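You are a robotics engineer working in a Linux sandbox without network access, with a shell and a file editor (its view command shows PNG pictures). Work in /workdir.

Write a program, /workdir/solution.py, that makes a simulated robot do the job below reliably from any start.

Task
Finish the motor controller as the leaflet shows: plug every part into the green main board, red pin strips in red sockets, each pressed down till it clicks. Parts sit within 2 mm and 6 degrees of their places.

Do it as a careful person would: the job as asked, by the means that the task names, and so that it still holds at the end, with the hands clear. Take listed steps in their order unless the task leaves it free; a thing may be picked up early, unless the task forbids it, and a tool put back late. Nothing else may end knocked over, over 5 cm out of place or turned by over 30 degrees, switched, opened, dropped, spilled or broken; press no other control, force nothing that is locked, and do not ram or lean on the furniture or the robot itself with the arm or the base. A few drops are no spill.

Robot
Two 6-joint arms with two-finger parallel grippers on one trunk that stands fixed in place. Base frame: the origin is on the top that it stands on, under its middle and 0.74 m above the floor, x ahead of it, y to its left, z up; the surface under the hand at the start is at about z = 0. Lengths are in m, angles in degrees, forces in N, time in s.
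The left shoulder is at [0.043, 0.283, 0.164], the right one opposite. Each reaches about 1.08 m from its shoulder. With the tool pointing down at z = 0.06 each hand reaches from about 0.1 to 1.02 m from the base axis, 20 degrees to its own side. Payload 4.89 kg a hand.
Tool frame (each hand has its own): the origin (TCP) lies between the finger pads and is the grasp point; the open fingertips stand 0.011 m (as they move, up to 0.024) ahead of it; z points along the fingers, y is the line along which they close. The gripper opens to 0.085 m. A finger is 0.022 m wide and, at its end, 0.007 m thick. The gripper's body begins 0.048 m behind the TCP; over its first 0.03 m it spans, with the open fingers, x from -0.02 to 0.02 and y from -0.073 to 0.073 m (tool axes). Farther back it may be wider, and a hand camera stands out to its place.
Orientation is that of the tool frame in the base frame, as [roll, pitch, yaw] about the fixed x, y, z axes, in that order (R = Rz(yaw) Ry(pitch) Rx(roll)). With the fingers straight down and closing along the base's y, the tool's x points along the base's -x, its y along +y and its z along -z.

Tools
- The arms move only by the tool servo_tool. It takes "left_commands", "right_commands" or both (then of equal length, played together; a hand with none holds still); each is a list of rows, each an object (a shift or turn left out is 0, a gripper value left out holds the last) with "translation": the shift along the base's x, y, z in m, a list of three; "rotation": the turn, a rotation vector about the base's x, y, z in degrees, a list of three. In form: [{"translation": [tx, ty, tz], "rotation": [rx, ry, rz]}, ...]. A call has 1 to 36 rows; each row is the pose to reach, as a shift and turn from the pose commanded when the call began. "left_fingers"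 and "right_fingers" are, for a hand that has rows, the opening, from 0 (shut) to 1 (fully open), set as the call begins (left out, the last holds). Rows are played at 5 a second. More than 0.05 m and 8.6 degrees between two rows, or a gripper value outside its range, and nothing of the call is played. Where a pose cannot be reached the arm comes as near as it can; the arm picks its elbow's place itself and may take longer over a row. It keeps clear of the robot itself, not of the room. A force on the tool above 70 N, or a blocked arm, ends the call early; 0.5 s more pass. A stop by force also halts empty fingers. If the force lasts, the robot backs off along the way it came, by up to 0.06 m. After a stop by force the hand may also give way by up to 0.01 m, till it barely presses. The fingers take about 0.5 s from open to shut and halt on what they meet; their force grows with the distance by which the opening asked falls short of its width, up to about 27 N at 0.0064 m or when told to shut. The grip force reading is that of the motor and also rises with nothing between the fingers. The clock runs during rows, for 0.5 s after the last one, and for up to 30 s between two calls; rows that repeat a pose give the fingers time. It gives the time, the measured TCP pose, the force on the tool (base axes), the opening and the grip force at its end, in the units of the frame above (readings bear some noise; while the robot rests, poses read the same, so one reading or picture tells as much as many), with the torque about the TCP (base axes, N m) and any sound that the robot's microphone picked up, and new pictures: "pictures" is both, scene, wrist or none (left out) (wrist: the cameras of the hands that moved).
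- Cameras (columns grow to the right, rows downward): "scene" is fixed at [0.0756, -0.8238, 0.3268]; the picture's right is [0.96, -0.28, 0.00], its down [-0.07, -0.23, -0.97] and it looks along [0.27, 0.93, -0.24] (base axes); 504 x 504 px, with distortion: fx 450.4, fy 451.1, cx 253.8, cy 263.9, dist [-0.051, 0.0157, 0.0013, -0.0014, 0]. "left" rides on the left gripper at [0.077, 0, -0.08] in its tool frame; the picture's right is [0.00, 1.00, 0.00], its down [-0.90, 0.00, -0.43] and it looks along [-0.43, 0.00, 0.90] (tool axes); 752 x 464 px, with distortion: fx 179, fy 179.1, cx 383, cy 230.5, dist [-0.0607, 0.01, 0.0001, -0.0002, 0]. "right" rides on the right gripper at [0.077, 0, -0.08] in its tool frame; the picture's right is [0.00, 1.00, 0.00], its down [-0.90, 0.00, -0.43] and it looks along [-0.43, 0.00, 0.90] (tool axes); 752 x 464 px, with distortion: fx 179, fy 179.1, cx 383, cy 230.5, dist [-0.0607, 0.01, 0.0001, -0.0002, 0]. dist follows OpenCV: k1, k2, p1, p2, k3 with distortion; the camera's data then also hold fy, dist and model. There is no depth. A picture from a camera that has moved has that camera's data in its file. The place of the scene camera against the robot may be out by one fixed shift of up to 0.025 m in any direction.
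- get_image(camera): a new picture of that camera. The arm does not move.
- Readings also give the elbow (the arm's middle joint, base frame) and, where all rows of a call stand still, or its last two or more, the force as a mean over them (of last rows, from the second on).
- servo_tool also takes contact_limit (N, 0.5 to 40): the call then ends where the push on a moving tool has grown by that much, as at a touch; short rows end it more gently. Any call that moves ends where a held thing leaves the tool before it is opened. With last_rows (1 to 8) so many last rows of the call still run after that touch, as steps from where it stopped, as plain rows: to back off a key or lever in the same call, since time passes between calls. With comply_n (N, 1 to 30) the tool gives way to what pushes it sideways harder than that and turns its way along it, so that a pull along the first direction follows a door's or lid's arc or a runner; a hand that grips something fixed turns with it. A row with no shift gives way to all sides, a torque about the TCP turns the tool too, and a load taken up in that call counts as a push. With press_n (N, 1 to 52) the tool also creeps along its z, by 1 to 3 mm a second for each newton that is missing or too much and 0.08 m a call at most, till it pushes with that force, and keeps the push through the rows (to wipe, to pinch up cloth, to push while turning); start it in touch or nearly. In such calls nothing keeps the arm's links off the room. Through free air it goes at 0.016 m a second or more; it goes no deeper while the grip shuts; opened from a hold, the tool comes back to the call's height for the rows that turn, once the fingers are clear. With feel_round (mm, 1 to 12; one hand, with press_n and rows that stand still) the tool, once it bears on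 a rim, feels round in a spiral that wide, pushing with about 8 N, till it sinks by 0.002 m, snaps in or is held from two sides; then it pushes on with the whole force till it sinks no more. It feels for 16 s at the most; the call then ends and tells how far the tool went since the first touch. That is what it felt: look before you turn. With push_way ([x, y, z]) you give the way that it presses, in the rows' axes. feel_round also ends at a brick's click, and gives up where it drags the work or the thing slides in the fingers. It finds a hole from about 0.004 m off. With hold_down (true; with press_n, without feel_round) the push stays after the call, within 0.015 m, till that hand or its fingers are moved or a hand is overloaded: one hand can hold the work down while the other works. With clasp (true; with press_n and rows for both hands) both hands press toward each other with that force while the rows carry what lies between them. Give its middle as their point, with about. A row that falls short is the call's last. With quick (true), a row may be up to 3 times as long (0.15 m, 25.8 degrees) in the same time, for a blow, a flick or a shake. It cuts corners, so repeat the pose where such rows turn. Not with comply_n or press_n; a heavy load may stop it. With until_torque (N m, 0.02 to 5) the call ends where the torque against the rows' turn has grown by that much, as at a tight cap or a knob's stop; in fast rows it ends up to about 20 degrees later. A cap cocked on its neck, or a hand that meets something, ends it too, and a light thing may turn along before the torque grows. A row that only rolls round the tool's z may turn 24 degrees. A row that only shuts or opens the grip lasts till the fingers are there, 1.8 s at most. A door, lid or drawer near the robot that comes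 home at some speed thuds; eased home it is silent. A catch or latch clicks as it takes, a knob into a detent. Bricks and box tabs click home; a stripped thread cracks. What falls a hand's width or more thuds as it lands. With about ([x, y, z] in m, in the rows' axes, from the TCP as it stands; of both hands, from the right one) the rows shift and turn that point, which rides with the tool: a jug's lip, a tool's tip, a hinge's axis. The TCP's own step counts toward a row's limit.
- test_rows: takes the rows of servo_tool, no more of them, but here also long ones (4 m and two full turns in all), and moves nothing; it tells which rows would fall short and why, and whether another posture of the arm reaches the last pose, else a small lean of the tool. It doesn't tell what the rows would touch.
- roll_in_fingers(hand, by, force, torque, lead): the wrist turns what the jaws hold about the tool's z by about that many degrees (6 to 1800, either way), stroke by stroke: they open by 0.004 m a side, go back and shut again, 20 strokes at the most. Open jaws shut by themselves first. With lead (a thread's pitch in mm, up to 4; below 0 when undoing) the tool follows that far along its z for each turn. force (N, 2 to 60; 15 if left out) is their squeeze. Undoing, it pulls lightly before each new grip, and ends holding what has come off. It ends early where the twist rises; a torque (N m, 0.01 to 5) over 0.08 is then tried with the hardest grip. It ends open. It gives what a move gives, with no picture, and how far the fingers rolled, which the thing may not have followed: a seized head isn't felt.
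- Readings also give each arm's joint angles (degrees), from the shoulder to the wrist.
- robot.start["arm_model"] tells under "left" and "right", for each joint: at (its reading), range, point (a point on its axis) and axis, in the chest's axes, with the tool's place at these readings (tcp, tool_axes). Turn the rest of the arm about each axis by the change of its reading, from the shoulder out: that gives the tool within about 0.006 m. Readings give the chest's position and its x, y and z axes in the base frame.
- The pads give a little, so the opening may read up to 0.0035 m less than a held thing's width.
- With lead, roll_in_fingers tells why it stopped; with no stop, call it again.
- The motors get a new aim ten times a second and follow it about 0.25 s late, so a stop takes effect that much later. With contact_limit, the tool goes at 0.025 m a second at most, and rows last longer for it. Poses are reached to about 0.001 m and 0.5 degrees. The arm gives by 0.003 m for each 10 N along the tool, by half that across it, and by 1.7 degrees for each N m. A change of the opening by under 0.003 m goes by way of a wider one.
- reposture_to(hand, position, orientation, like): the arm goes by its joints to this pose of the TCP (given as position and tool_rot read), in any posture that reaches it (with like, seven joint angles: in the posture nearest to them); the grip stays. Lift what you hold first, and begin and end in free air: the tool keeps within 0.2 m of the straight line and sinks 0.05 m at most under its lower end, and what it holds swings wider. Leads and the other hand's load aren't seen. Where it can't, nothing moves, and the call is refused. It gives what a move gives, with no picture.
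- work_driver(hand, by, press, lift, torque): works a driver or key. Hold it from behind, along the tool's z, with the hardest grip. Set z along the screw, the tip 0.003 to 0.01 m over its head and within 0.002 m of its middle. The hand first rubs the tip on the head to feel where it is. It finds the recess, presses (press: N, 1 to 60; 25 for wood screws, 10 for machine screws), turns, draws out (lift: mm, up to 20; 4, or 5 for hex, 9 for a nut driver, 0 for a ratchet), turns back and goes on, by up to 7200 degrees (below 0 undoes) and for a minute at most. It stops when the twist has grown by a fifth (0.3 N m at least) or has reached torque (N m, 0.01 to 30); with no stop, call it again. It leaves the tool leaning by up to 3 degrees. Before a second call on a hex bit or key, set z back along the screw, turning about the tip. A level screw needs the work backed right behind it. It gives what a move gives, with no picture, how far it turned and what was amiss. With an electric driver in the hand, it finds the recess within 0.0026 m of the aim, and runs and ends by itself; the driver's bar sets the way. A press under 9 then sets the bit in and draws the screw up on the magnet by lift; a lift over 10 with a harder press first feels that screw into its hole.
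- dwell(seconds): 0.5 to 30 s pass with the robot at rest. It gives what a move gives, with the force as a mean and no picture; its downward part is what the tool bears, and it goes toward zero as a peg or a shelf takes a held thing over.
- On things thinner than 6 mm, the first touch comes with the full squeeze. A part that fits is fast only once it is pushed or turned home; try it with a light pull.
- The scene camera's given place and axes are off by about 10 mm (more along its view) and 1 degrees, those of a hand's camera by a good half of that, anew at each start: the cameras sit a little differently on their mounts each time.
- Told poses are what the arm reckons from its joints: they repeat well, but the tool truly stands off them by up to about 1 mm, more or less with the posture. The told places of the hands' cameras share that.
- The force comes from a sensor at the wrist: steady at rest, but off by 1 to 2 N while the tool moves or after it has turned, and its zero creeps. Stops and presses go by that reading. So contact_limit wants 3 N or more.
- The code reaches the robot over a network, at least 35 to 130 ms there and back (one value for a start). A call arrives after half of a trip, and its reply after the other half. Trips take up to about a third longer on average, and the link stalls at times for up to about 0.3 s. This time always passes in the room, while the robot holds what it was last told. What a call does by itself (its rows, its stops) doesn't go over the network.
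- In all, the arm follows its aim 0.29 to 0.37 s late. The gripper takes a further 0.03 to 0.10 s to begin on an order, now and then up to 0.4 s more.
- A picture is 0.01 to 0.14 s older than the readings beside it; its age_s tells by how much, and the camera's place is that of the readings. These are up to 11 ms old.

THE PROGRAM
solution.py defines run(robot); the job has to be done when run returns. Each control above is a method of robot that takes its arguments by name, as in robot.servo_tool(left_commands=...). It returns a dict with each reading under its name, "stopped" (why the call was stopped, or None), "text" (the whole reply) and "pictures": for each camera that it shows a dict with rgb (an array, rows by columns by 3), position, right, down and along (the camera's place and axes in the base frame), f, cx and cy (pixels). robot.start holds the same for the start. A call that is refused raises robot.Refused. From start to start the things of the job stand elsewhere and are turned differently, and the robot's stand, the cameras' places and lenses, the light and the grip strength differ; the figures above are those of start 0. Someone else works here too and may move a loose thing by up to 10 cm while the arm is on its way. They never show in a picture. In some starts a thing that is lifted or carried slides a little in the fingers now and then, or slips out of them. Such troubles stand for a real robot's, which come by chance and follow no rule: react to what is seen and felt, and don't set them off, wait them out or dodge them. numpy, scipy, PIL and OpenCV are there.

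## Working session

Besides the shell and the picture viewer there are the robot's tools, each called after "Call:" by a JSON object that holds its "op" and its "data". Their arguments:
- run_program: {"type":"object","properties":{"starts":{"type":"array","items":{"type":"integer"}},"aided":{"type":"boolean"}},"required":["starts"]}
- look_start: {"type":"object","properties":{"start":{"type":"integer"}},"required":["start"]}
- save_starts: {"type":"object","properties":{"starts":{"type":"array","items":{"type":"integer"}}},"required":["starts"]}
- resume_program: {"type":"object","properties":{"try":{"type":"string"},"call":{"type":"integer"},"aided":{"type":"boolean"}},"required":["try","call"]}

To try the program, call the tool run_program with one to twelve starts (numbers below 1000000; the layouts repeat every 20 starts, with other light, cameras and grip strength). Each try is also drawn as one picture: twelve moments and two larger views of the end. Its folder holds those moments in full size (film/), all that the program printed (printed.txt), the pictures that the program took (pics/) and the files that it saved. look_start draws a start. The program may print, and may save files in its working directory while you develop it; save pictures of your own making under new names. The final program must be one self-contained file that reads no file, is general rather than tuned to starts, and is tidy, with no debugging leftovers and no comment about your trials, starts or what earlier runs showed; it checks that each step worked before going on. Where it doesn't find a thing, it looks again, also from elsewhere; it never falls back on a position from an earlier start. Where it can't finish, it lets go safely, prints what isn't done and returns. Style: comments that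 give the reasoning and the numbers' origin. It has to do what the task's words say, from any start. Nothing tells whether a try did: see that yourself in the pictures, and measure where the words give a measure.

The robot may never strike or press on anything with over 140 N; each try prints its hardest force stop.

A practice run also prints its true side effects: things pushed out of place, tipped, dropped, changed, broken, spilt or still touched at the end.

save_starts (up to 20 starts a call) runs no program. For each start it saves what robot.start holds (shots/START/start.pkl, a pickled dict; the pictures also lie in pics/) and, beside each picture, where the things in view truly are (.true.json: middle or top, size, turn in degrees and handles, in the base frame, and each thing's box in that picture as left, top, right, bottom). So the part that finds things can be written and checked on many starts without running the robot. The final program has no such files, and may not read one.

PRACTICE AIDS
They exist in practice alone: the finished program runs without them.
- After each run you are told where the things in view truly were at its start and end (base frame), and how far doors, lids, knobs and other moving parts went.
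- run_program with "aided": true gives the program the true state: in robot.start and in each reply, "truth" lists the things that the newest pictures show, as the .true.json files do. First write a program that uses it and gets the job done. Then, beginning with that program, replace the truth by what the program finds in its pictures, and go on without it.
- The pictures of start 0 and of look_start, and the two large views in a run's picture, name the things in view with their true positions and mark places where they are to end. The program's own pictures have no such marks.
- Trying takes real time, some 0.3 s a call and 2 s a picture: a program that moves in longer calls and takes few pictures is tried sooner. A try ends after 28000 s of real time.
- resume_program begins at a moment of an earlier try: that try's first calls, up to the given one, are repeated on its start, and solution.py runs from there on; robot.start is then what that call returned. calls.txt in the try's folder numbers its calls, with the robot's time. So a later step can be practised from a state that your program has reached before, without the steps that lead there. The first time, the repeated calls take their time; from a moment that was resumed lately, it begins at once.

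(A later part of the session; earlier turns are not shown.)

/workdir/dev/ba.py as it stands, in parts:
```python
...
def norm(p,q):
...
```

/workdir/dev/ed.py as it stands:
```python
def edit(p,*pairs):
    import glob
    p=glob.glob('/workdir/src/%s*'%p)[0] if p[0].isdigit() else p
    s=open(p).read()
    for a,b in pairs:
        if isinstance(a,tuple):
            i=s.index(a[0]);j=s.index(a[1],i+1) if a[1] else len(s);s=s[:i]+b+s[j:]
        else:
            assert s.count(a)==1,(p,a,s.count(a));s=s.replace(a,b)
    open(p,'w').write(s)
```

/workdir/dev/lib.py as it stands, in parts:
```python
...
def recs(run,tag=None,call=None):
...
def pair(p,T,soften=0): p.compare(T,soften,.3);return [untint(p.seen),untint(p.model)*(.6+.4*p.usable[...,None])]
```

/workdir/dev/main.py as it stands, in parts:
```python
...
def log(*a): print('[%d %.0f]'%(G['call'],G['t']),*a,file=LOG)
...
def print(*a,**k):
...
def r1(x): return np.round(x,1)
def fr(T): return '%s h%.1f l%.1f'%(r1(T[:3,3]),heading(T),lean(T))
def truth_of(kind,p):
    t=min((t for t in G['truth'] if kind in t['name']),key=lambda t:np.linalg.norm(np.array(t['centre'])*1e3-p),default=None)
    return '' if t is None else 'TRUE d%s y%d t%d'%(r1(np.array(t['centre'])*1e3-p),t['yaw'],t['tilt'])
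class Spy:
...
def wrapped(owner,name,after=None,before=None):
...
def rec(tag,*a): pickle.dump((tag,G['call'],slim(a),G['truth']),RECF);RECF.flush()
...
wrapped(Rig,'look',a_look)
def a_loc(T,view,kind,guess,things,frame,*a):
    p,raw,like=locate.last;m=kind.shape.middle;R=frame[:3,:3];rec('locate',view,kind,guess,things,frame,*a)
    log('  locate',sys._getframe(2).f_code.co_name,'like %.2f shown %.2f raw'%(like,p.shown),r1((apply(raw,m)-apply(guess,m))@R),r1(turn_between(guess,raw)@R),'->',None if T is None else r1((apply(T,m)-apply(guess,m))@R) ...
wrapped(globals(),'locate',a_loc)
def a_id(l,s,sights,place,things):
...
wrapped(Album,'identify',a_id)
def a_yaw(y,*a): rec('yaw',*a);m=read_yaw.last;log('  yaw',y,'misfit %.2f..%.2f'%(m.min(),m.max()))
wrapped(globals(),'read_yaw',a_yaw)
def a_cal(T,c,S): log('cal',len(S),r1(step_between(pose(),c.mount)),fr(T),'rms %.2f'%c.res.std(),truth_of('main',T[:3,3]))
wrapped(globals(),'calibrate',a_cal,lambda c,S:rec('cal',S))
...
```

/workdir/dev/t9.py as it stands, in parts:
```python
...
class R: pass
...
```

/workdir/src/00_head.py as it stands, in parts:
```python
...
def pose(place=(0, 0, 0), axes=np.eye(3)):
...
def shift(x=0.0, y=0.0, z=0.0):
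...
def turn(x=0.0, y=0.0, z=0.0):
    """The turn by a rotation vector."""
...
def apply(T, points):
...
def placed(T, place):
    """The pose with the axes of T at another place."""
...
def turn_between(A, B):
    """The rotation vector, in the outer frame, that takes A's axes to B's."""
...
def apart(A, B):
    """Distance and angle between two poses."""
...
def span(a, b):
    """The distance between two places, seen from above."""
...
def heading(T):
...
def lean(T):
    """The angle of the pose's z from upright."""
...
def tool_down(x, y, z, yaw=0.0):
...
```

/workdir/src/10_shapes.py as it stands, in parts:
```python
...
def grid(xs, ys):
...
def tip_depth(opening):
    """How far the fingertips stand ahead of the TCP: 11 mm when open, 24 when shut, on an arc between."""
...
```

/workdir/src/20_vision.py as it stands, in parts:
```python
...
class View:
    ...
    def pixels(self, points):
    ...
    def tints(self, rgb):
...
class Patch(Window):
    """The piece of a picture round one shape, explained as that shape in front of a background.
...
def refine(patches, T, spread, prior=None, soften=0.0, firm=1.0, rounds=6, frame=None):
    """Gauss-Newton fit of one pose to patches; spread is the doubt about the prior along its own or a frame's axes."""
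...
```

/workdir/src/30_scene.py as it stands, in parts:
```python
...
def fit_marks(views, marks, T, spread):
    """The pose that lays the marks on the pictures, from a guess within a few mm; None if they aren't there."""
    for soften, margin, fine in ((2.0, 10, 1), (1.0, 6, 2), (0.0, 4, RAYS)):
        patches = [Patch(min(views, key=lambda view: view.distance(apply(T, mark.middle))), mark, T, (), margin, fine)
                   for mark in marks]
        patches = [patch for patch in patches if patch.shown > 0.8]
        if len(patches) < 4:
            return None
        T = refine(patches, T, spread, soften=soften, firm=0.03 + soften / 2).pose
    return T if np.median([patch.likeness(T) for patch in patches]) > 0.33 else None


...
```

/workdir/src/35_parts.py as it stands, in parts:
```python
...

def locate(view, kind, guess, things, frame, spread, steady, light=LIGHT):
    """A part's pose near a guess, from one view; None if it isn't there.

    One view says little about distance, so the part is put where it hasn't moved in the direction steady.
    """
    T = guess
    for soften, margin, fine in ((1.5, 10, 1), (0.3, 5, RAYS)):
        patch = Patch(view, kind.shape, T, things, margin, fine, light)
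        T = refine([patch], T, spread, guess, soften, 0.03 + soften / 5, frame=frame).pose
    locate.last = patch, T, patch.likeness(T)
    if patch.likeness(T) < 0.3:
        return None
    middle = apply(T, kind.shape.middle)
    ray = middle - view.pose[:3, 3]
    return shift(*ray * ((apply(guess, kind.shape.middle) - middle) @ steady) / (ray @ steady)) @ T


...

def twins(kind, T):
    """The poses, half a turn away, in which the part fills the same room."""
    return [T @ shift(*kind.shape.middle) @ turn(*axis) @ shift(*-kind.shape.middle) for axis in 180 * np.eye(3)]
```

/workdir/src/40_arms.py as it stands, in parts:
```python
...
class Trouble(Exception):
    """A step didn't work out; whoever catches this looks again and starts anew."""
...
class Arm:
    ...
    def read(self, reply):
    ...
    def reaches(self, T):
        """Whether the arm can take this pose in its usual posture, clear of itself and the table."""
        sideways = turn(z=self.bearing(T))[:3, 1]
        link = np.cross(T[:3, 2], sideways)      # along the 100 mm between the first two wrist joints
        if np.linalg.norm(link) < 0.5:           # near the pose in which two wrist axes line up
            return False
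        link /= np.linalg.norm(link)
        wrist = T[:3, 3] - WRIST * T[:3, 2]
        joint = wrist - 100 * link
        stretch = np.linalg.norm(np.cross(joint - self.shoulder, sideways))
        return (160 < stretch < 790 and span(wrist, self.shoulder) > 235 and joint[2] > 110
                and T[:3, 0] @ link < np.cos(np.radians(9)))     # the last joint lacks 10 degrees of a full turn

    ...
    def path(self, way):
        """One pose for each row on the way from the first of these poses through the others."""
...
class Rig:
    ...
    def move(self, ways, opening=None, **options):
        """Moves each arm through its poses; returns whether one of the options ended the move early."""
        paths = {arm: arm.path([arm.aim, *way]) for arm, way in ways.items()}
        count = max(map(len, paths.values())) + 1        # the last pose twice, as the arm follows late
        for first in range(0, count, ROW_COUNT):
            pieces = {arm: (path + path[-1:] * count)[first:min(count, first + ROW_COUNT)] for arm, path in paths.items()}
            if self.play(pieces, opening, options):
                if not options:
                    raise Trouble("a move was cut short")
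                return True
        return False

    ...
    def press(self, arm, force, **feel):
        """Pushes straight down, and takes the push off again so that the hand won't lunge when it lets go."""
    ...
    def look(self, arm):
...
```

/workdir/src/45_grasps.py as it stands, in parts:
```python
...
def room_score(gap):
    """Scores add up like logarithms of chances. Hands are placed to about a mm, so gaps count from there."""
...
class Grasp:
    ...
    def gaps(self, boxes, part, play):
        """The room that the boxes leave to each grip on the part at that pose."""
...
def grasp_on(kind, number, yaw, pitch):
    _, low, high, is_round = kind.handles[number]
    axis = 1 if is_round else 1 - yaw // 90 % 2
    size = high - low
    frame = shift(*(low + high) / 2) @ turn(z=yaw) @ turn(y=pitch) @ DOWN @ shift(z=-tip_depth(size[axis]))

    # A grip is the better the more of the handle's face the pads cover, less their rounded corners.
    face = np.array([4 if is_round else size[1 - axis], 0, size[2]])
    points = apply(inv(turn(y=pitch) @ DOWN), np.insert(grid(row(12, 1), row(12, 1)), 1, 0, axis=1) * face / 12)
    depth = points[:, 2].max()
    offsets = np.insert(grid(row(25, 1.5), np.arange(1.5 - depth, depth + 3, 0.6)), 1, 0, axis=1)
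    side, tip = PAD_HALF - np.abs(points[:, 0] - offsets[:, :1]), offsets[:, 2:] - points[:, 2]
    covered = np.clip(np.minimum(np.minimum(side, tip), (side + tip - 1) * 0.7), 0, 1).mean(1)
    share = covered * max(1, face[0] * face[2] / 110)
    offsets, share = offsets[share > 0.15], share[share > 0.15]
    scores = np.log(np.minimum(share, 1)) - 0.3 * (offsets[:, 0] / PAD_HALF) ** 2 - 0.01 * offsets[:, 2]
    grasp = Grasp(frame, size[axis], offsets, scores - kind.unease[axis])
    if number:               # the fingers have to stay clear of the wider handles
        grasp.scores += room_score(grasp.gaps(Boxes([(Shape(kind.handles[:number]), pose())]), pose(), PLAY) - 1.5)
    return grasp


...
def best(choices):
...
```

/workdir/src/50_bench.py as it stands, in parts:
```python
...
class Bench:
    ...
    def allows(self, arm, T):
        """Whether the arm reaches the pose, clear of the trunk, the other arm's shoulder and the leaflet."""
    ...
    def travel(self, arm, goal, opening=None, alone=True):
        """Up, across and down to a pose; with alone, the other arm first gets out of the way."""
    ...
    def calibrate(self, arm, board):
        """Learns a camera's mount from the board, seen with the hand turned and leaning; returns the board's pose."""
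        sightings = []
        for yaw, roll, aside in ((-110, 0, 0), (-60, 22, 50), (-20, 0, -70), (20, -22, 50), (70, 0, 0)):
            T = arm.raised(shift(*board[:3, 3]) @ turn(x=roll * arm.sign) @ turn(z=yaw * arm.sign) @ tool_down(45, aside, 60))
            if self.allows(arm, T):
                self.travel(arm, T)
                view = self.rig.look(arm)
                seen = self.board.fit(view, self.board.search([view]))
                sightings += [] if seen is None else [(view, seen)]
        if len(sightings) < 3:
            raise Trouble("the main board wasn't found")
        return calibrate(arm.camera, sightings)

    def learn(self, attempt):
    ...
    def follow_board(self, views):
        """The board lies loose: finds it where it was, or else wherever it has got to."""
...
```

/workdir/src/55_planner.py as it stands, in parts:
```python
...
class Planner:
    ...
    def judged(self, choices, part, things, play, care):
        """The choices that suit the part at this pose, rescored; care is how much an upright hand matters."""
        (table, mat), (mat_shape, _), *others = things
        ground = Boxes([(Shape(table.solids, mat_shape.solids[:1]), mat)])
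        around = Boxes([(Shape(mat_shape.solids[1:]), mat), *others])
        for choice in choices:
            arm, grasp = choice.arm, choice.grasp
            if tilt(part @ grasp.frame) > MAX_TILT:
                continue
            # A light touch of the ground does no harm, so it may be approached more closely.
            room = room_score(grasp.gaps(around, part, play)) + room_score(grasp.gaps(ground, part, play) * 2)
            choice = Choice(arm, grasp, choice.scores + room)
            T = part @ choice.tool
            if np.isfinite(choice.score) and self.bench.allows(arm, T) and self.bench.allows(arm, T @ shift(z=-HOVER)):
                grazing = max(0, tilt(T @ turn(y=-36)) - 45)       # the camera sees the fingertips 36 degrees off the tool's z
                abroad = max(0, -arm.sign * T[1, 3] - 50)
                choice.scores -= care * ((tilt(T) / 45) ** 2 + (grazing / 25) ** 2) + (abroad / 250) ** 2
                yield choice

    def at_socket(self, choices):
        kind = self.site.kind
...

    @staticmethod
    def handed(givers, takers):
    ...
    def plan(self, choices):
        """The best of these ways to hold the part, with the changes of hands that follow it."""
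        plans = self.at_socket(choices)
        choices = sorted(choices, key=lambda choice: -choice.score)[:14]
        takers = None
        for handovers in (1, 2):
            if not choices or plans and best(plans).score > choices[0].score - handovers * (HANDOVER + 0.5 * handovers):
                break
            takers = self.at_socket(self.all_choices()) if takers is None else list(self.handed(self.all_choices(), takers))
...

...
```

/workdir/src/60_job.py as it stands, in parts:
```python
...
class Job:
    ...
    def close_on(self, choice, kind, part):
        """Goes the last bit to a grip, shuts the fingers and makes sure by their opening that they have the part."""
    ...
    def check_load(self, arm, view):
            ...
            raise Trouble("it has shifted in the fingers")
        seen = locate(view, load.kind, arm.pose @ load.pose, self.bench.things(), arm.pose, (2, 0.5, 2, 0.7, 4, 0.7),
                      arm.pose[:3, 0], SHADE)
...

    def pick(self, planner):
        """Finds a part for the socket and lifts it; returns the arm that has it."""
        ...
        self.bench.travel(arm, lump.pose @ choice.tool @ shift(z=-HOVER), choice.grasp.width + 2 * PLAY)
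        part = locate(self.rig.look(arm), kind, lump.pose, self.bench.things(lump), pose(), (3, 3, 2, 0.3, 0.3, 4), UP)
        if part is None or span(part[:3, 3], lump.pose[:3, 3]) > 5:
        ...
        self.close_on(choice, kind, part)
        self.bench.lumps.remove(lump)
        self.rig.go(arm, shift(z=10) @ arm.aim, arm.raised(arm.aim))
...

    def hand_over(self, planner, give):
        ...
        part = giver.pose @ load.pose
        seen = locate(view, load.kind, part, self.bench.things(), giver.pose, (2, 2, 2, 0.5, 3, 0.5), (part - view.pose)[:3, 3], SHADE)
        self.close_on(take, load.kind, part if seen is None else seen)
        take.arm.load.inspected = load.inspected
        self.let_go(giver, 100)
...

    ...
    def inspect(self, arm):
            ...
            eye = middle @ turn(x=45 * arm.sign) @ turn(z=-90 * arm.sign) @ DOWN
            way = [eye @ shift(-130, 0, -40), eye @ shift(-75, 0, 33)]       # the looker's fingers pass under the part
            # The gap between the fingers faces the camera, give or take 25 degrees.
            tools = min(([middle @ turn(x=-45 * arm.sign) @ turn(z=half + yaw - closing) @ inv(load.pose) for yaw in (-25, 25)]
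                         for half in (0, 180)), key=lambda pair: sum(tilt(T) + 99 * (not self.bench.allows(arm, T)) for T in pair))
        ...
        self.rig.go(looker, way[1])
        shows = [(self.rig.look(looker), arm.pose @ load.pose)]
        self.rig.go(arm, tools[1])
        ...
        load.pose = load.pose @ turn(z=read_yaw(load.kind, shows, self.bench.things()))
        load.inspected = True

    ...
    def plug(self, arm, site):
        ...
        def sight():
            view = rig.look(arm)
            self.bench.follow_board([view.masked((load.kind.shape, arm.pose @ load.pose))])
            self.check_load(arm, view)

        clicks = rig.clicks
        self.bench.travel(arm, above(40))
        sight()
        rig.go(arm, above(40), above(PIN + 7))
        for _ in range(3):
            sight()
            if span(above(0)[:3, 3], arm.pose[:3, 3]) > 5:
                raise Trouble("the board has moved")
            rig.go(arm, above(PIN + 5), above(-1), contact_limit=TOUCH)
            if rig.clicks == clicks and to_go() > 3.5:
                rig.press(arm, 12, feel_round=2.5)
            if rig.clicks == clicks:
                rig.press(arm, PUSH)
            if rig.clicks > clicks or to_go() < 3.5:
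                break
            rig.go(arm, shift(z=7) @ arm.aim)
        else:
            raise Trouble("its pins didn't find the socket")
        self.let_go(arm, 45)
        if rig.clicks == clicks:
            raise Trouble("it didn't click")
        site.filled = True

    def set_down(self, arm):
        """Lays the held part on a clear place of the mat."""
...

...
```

```bash
cd /workdir
python3 - <<'EOF'
exec(open('dev/ed.py').read())
edit('30',('for patch in patches]) > 0.33','for patch in patches]) > 0.15'))
edit('35',(('def locate(','def twins'),'''def locate(view, kind, guess, things, frame, spread, light=LIGHT):
    """A part's pose near a guess, from one view, and its likeness there."""
    T = guess
    for soften, margin, fine in ((1.5, 10, 1), (0.3, 5, RAYS)):
        patch = Patch(view, kind.shape, T, things, margin, fine, light)
        T = refine([patch], T, spread, guess, soften, 0.03 + soften / 5, frame=frame).pose
    return T, patch.likeness(T)


def drift(view, kind, guess, seen, steady):
    """How far a part's middle is from the guess. One view hardly tells distance, so it's taken to be none along steady."""
    was, now = (apply(T, kind.shape.middle) for T in (guess, seen))
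    ray = now - view.pose[:3, 3]
    return now - was - ray * ((now - was) @ steady) / (ray @ steady)


def colours_at(view, points):
    spots = view.pixels(points).astype(np.float32)
    return view.tints(cv2.remap(view.rgb, spots, None, cv2.INTER_LINEAR))


def pin_yaw(shows):
    """How far the buzzer's two pins are turned from its x, from side views (view, its pose).

    The pins are two thin streaks below the body; their spacing in each view depends on the yaw.
    """
    yaws, across, slack = np.arange(-90, 90), row(201, 0.1), row(51, 0.1)
    scores = np.zeros(len(yaws))
    for view, T in shows:
        x, y, _ = apply(inv(T), view.pose[:3, 3])
        facing = np.degrees(np.arctan2(y, x))
        strip = np.stack(np.meshgrid(0, across, np.linspace(-4.3, -2.3, 9)), -1)[:, 0]
        profile = colours_at(view, apply(T @ turn(z=facing), strip))
        streaks = np.linalg.norm(np.median(profile - ndimage.median_filter(profile, (25, 1, 1)), axis=1), axis=1)
        streaks = ndimage.gaussian_filter1d(streaks, 1.5)
        angles = np.radians(yaws - facing)
        pins = [r * np.sin(angles) / (1 - r * np.cos(angles) / np.hypot(x, y)) for r in row(2, 7.6)]
        scores += np.prod([np.interp(pin[:, None] + slack, across, streaks) for pin in pins], axis=0).max(1) ** 0.25
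    pin_yaw.last = scores
    return yaws[ndimage.gaussian_filter1d(scores, 2, mode="wrap").argmax()]


def hole_yaw(shows):
    """0 or 180, by whether the terminal block's grey wire holes show on the side that faces the camera."""
    view, T = shows[len(shows) // 2]
    side = np.sign(apply(inv(T), view.pose[:3, 3])[1])
    face = np.stack(np.meshgrid(row(40, 0.3), 6.5 * side, np.linspace(6.5, 13, 20)), -1)[0]
    orange = np.linalg.norm(colours_at(view, apply(T, face))[..., 1:], axis=-1)
    holes = (orange < 0.5 * np.percentile(orange, 80)).mean() > 0.12     # they make up a third of that band
    return 0 if holes == (side < 0) else 180


'''))
edit('40',(('''                if not options:
                    raise Trouble("a move was cut short")''','        return False'),'''                # A plain move goes on from where it was interrupted.
                return bool(options) or self.move(
                    {arm: path[np.argmin([sum(apart(T, arm.aim)) for T in path]):] for arm, path in paths.items()}, opening)
'''))
edit('45',(('    # A grip is the better','    share = '),'''    # A grip is the better the more of the handle's face the pads cover, less their last 2.5 mm, which ride over an edge.
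    face = np.array([4 if is_round else size[1 - axis], 0, size[2]])
    points = apply(inv(turn(y=pitch) @ DOWN), np.insert(grid(row(12, 1), row(12, 1)), 1, 0, axis=1) * face / 12)
    depth = points[:, 2].max()
    offsets = np.insert(grid(row(25, 1.5), np.arange(3 - depth, depth + 4, 0.5)), 1, 0, axis=1)
    side, tip = PAD_HALF - np.abs(points[:, 0] - offsets[:, :1]), offsets[:, 2:] - points[:, 2]
    covered = np.clip(np.minimum(side, tip - 2), 0, 1).mean(1)
'''),('offsets[share > 0.15], share[share > 0.15]','offsets[share > 0.06], share[share > 0.06]'))
edit('55',('''room_score(grasp.gaps(ground, part, play) * 2)''','''np.where(grasp.gaps(ground, part, play) > -0.6, 0, -np.inf)'''),
 ('# A light touch of the ground does no harm, so it may be approached more closely.','# The fingertips may touch the ground; a flat fuse is caught in no other way.'),
 (('    def at_socket','    @staticmethod'),'''    def at_socket(self, choices, short=3):
        """The choices with which the part goes into its socket but for so many mm, which a push can make up."""
        kind, board = self.site.kind, self.bench.board
        if kind.hides_yaw and not kind.reversible:       # the pads mustn't cover the side that tells its yaw
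            choices = [choice for choice in choices if abs(choice.grasp.frame[0, 1]) > 0.9]
        seat = board.seat(self.site) @ shift(z=short)
        choices = list(self.judged(choices, seat, self.bench.things(self.lump), LET_GO, 0.9))
        for choice in choices:                           # from over its middle the camera sees most of the board
            choice.scores -= span(apply(seat @ choice.tool, CAMERA), board.pose[:3, 3]) / 400
        return choices

'''),
 ('plans = self.at_socket(choices)','plans = self.at_socket(choices, 3 if self.lump else 4.5)'))
edit('40',('GIVE = ','CAMERA = (77, 0, -80)    # in the tool frame\nGIVE = '))
edit('60',(('        seen = locate(view, load.kind, arm.pose @ load.pose','    def pick'),'''        guess = arm.pose @ load.pose
        seen, _ = locate(view, load.kind, guess, self.bench.things(), arm.pose, (2, 0.5, 2, 0.7, 5, 0.7), SHADE)
        # Less than 2 mm or 7 degrees is within the scatter of this look into the fingers' shade.
        slid = drift(view, load.kind, guess, seen, arm.pose[:3, 0]) @ arm.pose[:3, 2]
        swung = turn_between(guess, seen) @ arm.pose[:3, 1]
        if abs(slid) > 2 or abs(swung) > 7:
            middle = apply(load.pose, load.kind.shape.middle)
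            load.pose = shift(z=slid) @ shift(*middle) @ turn(y=swung * (abs(swung) > 7)) @ shift(*-middle) @ load.pose

'''),
 (('        part = locate(self.rig.look(arm), kind','        self.bench.lumps.remove'),'''        view = self.rig.look(arm)
        seen, likeness = locate(view, kind, lump.pose, self.bench.things(lump), pose(), (3, 3, 2, 0.3, 0.3, 4))
        moved = drift(view, kind, lump.pose, seen, UP)
        if likeness < 0.2 or np.linalg.norm(moved) > 5:
            raise Trouble("it no longer lies where it was")
        self.close_on(choice, kind, placed(seen, lump.place + moved) @ shift(*-kind.shape.middle))
'''),
 (('        seen = locate(view, load.kind, part,','        take.arm.load.inspected'),'''        seen, likeness = locate(view, load.kind, part, self.bench.things(), giver.pose, (2, 2, 2, 0.5, 3, 0.5), SHADE)
        if likeness > 0.2:
            part = shift(*drift(view, load.kind, part, seen, (part - view.pose)[:3, 3])) @ part
        self.close_on(take, load.kind, part)
'''),
 ('''            way = [eye @ shift(-130, 0, -40), eye @ shift(-75, 0, 33)]       # the looker's fingers pass under the part
            # The gap between the fingers faces the camera, give or take 25 degrees.''','''            way = [eye @ shift(-130, 0, -40), eye @ shift(-75, 0, 32 - looker.camera.mount[2, 3])]     # fingers under the part
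            # The gap between the fingers faces the camera, give or take 30 degrees.'''),
 ('for yaw in (-25, 25)','for yaw in (-30, 0, 30)'),
 (('        shows = [(self.rig.look(looker)','        load.inspected = True'),'''        shows = []
        for tool in tools:
            self.rig.go(arm, tool)
            shows.append((self.rig.look(looker), arm.pose @ load.pose))
        self.rig.go(looker, way[0])
        load.pose = load.pose @ turn(z=pin_yaw(shows) if load.kind.reversible else hole_yaw(shows))
'''),
 (('''        if rig.clicks == clicks:
            raise Trouble("it didn't click")''','    def set_down'),'''        view = rig.look(arm)
        self.bench.follow_board([view])
        seat = self.board.seat(site)
        seen, likeness = locate(view, site.kind, seat, self.bench.things(), seat, (2, 2, 2, 1, 1, 4))
        if rig.clicks == clicks:
            if likeness < 0.1 or np.linalg.norm(drift(view, site.kind, seat, seen, UP)) > 3:
                raise Trouble("it doesn't stand in its socket")
            self.push_home(site)
        site.filled = True

    def push_home(self, site):
        """Presses a part that stands in its socket down with shut fingers, till it clicks or is as low as it can be."""
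        shape, clicks = site.kind.shape, self.rig.clicks
        top = shape.high[(np.abs(shape.low + shape.high)[:, :2] < 10).all(1), 2].max()
        tools = [(arm, self.board.seat(site) @ tool_down(0, 0, top + tip_depth(0), yaw)) for arm in self.rig.arms
                 for yaw in range(0, 360, 90)]
        arm, tool = min(tools, key=lambda pair: (not self.bench.allows(*pair), sum(apart(pair[0].aim, pair[1]))))
        self.bench.travel(arm, shift(z=12) @ tool, 0)
        self.rig.go(arm, tool, contact_limit=TOUCH)
        self.rig.press(arm, PUSH + 10)
        if self.rig.clicks == clicks and abs((arm.pose - tool)[2, 3]) > 1.3:
            raise Trouble("it doesn't go down into its socket")
        self.rig.go(arm, shift(z=30) @ tool)

'''))
edit('dev/main.py',(('def a_loc(',"wrapped(globals(),'locate'"),'''def a_loc(r,view,kind,guess,things,frame,*a):
    raw,like=r;m=kind.shape.middle;R=frame[:3,:3];rec('locate',view,kind,guess,things,frame,*a);who=sys._getframe(2).f_code.co_name
    st={'check_load':R[:,0],'hand_over':(guess-view.pose)[:3,3]}.get(who,UP)
    log('  ',who,'like %.2f'%like,r1(drift(view,kind,guess,raw,st)@R),r1(turn_between(guess,raw)@R),truth_of(kind.name,apply(guess,m),R),'h%.0f l%.0f'%(heading(guess),lean(guess)))
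'''),('def truth_of(kind,p):','def truth_of(kind,p,R=np.eye(3)):'),("r1(np.array(t['centre'])*1e3-p)","r1((np.array(t['centre'])*1e3-p)@R)"),
 (('def a_yaw','def a_cal'),'''def a_yaw(y,S): rec('yaw',S);T=S[-1][1]@turn(z=y);log('  yaw',y)
for n in ('pin_yaw','hole_yaw'): wrapped(globals(),n,a_yaw)
'''))
EOF
cat > dev/t11.py <<'EOF'
exec(open('/workdir/dev/lib.py').read())
for run in ('011_start3','011_start7'):
    for c,(kind,shows,things),truth in recs(run,'yaw'):
        if kind.reversible: print(pin_yaw(shows),pin_yaw.last[::10])
        else: print(hole_yaw(shows))
EOF
python3 dev/t11.py; python3 dev/t9.py 0; python3 dev/t9.py 1 2 8 9 10 13 15 18
```

```text
-83 [0.6  0.63 0.53 0.45 0.41 0.34 0.41 0.25 0.18 0.22 0.33 0.57 0.44 0.29 0.25 0.29 0.34 0.4 ]
0
-27 [0.37 0.27 0.25 0.27 0.27 0.32 0.53 0.36 0.24 0.21 0.24 0.36 0.33 0.36 0.36 0.37 0.44 0.47]
0
0: ste Lx16/0(-0.9) ste Rx16/0(-1.1) ste Lx16/0(-0.9) ste Rx16/0(-0.9) pro Ry18/0(-1.0) rad Lx25/0(-1.1) rel Lx23/0>Ry16/0(-1.6) red Rx19/4>Ly4/15(-5.4) yel Rx19/4>Ly4/15(-5.4) buz Ry14/0(-0.4) ter Rx21/15(-0.9) t16
1: ste Lx9/15(-1.7) rad NONE rel Rx23/0>Ly16/0(-1.6) red Rx19/41(-5.2) yel Lx19/4>Ry4/105>Ly4/15(-8.7) t18
2: red Lx19/41(-5.7) yel Rx19/4(-1.7) t17
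8: pro Lx45/3>Ry18/0(-4.6) rad Lx25/26(-2.5) red Rx19/41(-5.0) yel Rx19/4>Ly4/15(-5.4) t11
9: ste Lx16/16>Rx9/0(-2.7) pro Ly18/0(-2.0) rad Ry24/0>Lx25/90>Ry24/0(-5.7) red Rx19/41(-5.2) yel Rx19/41(-5.0) t21
10: red Rx19/34>Lx19/30(-8.0) yel Rx19/4(-1.5) t17
13: ste Lx9/0(-1.6) red Rx19/34>Lx19/30(-8.0) yel Rx19/41(-5.1) t13
15: red Rx19/41(-5.3) yel Lx19/41(-5.1) t18
18: rel Rx23/0>Ly16/15(-2.0) red Rx19/4>Ly4/30(-5.5) yel Rx19/11>Ly4/30(-5.8) t16
```

```bash
cd /workdir && python3 - <<'EOF'
exec(open('dev/ed.py').read())
edit('45',('''    return grasp
''','''    elif len(kind.handles) > 1:      # by the narrower one it is pushed home without the fingers meeting the socket
        grasp.scores -= 0.9
    return grasp
'''),('- 0.01 * offsets[:, 2]\n','''- 0.01 * offsets[:, 2]
    scores += 0.3 * np.minimum(apply(frame, offsets + (0, 0, tip_depth(size[axis])))[:, 2] + 1, 0) * (abs(pitch) < 50)
'''))
edit('55',('''        for handovers in (1, 2):
            if not choices or plans and best(plans).score > choices[0].score - handovers * (HANDOVER + 0.5 * handovers):
''','''        for enough in (1.3, 5):      # one more change of hands is weighed only if the plans so far lose more than this
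            if not choices or plans and best(plans).score > choices[0].score - enough:
'''))
exec(open('dev/lib.py').read())
for c,(view,kind,guess,*a),truth in recs('011_start7','locate',(492,502)): print(heading(guess),[t['yaw'] for t in truth if 'buzz' in t['name']])
EOF
echo "exec(open('/workdir/dev/main.py').read())" > solution.py
```

```text
-86.1 [-9.0]
-171.70157048314934 [-38.0]
```

Call:
{"op": "run_program", "data": {"starts": [0,4,15,18], "aided": true}}

```text
start 0: the program ran to its end; ended at 916 s after 497 calls; force stops 0; side effects: none; picture: runs/016_start0/film.png
truly, at the start (base frame, m): green main board middle [0.213, -0.005, 0.021], turned 88.0 degrees; purple stepper driver middle [0.218, 0.193, 0.019], turned -19.0 degrees; purple stepper driver middle [0.23, 0.122, 0.019], turned 49.0 degrees; purple stepper driver middle [0.46, 0.251, 0.019], turned 95.0 degrees; purple stepper driver middle [0.429, -0.139, 0.019], turned -72.0 degrees; blue processor board middle [0.46, 0.015, 0.015], turned 55.0 degrees; black radio module middle [0.474, 0.11, 0.015], turned 95.0 degrees; black relay middle [0.396, 0.078, 0.016], turned -180.0 degrees; red blade fuse middle [0.334, -0.159, 0.01], turned -4.0 degrees; yellow blade fuse middle [0.314, -0.339, 0.01], turned 71.0 degrees; orange terminal block middle [0.207, -0.314, 0.019], turned -76.0 degrees; white buzzer middle [0.327, -0.235, 0.017], turned 93.0 degrees; motor controller leaflet middle [0.62, -0.02, 0.133], turned -90.0 degrees; grey work mat middle [0.321, -0.034, 0.013], turned -89.0 degrees
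truly, at the end (base frame, m): green main board middle [0.213, -0.005, 0.021], turned 89.0 degrees; purple stepper driver middle [0.181, 0.016, 0.038], turned 89.0 degrees; purple stepper driver middle [0.179, -0.064, 0.038], turned 89.0 degrees; purple stepper driver middle [0.182, 0.056, 0.038], turned 88.0 degrees; purple stepper driver middle [0.18, -0.024, 0.038], turned 89.0 degrees; blue processor board middle [0.217, -0.054, 0.034], turned 89.0 degrees; black radio module middle [0.218, 0.009, 0.035], turned 89.0 degrees; black relay middle [0.22, 0.054, 0.044], turned 89.0 degrees; red blade fuse middle [0.254, -0.064, 0.036], turned -91.0 degrees; yellow blade fuse middle [0.314, -0.338, 0.01], turned 71.0 degrees; orange terminal block middle [0.256, 0.044, 0.038], turned 89.0 degrees; white buzzer middle [0.256, 0.011, 0.036], turned 113.0 degrees
[255] yellow blade fuse: the fingers didn't get it as planned
[272] yellow blade fuse: there is no free way for the arm
[296] yellow blade fuse: the fingers didn't get it as planned
[345] yellow blade fuse: there is no free way for the arm
[404] yellow blade fuse: the fingers didn't get it as planned

start 4: the program ran to its end; ended at 1612 s after 846 calls; force stops 2, the hardest at 70 N; side effects: none; picture: runs/016_start4/film.png
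truly, at the start (base frame, m): green main board middle [0.334, 0.072, 0.021], turned -91.0 degrees; purple stepper driver middle [0.467, 0.192, 0.019], turned -143.0 degrees; purple stepper driver middle [0.318, 0.276, 0.019], turned -47.0 degrees; purple stepper driver middle [0.437, 0.105, 0.019], turned 73.0 degrees; purple stepper driver middle [0.496, 0.075, 0.019], turned 70.0 degrees; blue processor board middle [0.406, 0.405, 0.015], turned 40.0 degrees; black radio module middle [0.214, 0.147, 0.015], turned -155.0 degrees; black relay middle [0.425, -0.235, 0.024], turned 15.0 degrees; red blade fuse middle [0.263, -0.068, 0.01], turned 148.0 degrees; yellow blade fuse middle [0.447, -0.154, 0.01], turned 12.0 degrees; orange terminal block middle [0.314, -0.244, 0.019], turned -54.0 degrees; white buzzer middle [0.203, 0.024, 0.017], turned 160.0 degrees; motor controller leaflet middle [0.62, 0.08, 0.133], turned -90.0 degrees; grey work mat middle [0.329, 0.072, 0.013], turned -91.0 degrees
truly, at the end (base frame, m): green main board middle [0.334, 0.072, 0.021], turned -91.0 degrees; purple stepper driver middle [0.367, 0.092, 0.038], turned -91.0 degrees; purple stepper driver middle [0.367, 0.052, 0.038], turned -91.0 degrees; purple stepper driver middle [0.366, 0.012, 0.038], turned -91.0 degrees; purple stepper driver middle [0.368, 0.132, 0.038], turned -91.0 degrees; blue processor board middle [0.33, 0.121, 0.034], turned -91.0 degrees; black radio module middle [0.329, 0.058, 0.034], turned -91.0 degrees; black relay middle [0.317, 0.012, 0.039], turned -91.0 degrees; red blade fuse middle [0.293, 0.131, 0.036], turned 89.0 degrees; yellow blade fuse middle [0.292, 0.088, 0.036], turned -91.0 degrees; orange terminal block middle [0.291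, 0.023, 0.038], turned -91.0 degrees; white buzzer middle [0.292, 0.056, 0.036], turned 88.0 degrees
[48] stepper driver: the stepper driver slipped out of the fingers
[218] relay: it doesn't stand in its socket
[305] relay: the arm was stopped: stopped in row 7 (right hand): the force on the tool passed its limit at 70 N (the readings are from after the stop); the commanded pose is now the measured one
[354] relay: the arm was stopped: stopped in row 5 (right hand): the force on the tool passed its limit at 70 N (the readings are from after the stop); the commanded pose is now the measured one
[498] relay: it is nowhere to be seen
[643] relay: it is nowhere to be seen
[704] yellow blade fuse: the yellow blade fuse slipped out of the fingers
[728] yellow blade fuse: the fingers didn't get it as planned

start 15: the program ran to its end; ended at 1847 s after 958 calls; force stops 0; side effects: none; picture: runs/016_start15/film.png
truly, at the start (base frame, m): green main board middle [0.33, 0.13, 0.021], turned -90.0 degrees; purple stepper driver middle [0.431, 0.122, 0.019], turned 27.0 degrees; purple stepper driver middle [0.275, 0.283, 0.019], turned -160.0 degrees; purple stepper driver middle [0.477, 0.382, 0.019], turned 172.0 degrees; purple stepper driver middle [0.18, 0.022, 0.019], turned -123.0 degrees; blue processor board middle [0.47, 0.295, 0.015], turned -102.0 degrees; black radio module middle [0.385, 0.485, 0.007], turned 175.0 degrees; black relay middle [0.206, -0.048, 0.024], turned -131.0 degrees; red blade fuse middle [0.425, -0.164, 0.01], turned 20.0 degrees; yellow blade fuse middle [0.439, -0.133, 0.01], turned -14.0 degrees; orange terminal block middle [0.368, -0.006, 0.019], turned -179.0 degrees; white buzzer middle [0.3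, 0.006, 0.017], turned -180.0 degrees; motor controller leaflet middle [0.616, 0.08, 0.133], turned -88.0 degrees; grey work mat middle [0.325, 0.13, 0.013], turned -90.0 degrees
truly, at the end (base frame, m): green main board middle [0.33, 0.13, 0.021], turned -90.0 degrees; purple stepper driver middle [0.363, 0.15, 0.038], turned -90.0 degrees; purple stepper driver middle [0.363, 0.19, 0.038], turned -90.0 degrees; purple stepper driver middle [0.363, 0.11, 0.038], turned -90.0 degrees; purple stepper driver middle [0.363, 0.07, 0.038], turned -90.0 degrees; blue processor board middle [0.325, 0.179, 0.034], turned -90.0 degrees; black radio module middle [0.324, 0.116, 0.034], turned -90.0 degrees; black relay middle [0.327, 0.071, 0.044], turned -90.0 degrees; red blade fuse middle [0.304, 0.187, 0.027], turned -98.0 degrees; yellow blade fuse middle [0.288, 0.145, 0.036], turned -91.0 degrees; orange terminal block middle [0.288, 0.08, 0.038], turned -90.0 degrees; white buzzer middle [0.288, 0.113, 0.036], turned 88.0 degrees
[150] radio module: the radio module slipped out of the fingers
[222] red blade fuse: the main board isn't in sight
[301] red blade fuse: it doesn't stand in its socket
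[443] red blade fuse: it is nowhere to be seen
[590] red blade fuse: it is nowhere to be seen
[737] red blade fuse: it is nowhere to be seen
[768] yellow blade fuse: the main board isn't in sight
[795] yellow blade fuse: the yellow blade fuse slipped out of the fingers
[909] terminal block: the terminal block slipped out of the fingers

start 18: the program ran to its end; ended at 750 s after 412 calls; force stops 0; side effects: none; picture: runs/016_start18/film.png
truly, at the start (base frame, m): green main board middle [0.237, -0.145, 0.021], turned 132.0 degrees; purple stepper driver middle [0.441, 0.067, 0.019], turned -110.0 degrees; purple stepper driver middle [0.323, 0.01, 0.019], turned -90.0 degrees; purple stepper driver middle [0.438, 0.266, 0.011], turned 70.0 degrees; purple stepper driver middle [0.421, 0.207, 0.019], turned 65.0 degrees; blue processor board middle [0.401, -0.059, 0.015], turned 136.0 degrees; black radio module middle [0.475, 0.208, 0.015], turned 116.0 degrees; black relay middle [0.314, -0.478, 0.012], turned -35.0 degrees; red blade fuse middle [0.462, -0.42, 0.01], turned -177.0 degrees; yellow blade fuse middle [0.476, -0.126, 0.01], turned -151.0 degrees; orange terminal block middle [0.427, -0.167, 0.019], turned -145.0 degrees; white buzzer middle [0.419, -0.113, 0.017], turned -48.0 degrees; motor controller leaflet middle [0.613, -0.096, 0.133], turned -92.0 degrees; grey work mat middle [0.325, -0.12, 0.013], turned -90.0 degrees
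truly, at the end (base frame, m): green main board middle [0.237, -0.145, 0.021], turned 132.0 degrees; purple stepper driver middle [0.199, -0.152, 0.038], turned 132.0 degrees; purple stepper driver middle [0.253, -0.212, 0.038], turned 132.0 degrees; purple stepper driver middle [0.226, -0.182, 0.038], turned 132.0 degrees; purple stepper driver middle [0.172, -0.123, 0.038], turned 132.0 degrees; blue processor board middle [0.273, -0.178, 0.034], turned 132.0 degrees; black radio module middle [0.231, -0.131, 0.035], turned 132.0 degrees; black relay middle [0.2, -0.097, 0.043], turned 132.0 degrees; red blade fuse middle [0.307, -0.16, 0.038], turned 132.0 degrees; yellow blade fuse middle [0.279, -0.129, 0.038], turned -47.0 degrees; orange terminal block middle [0.234, -0.08, 0.038], turned 132.0 degrees; white buzzer middle [0.258, -0.103, 0.036], turned 133.0 degrees
[43] stepper driver: it no longer lies where it was
[211] red blade fuse: it no longer lies where it was
[233] red blade fuse: it no longer lies where it was
[255] red blade fuse: it no longer lies where it was
[277] red blade fuse: it no longer lies where it was
```

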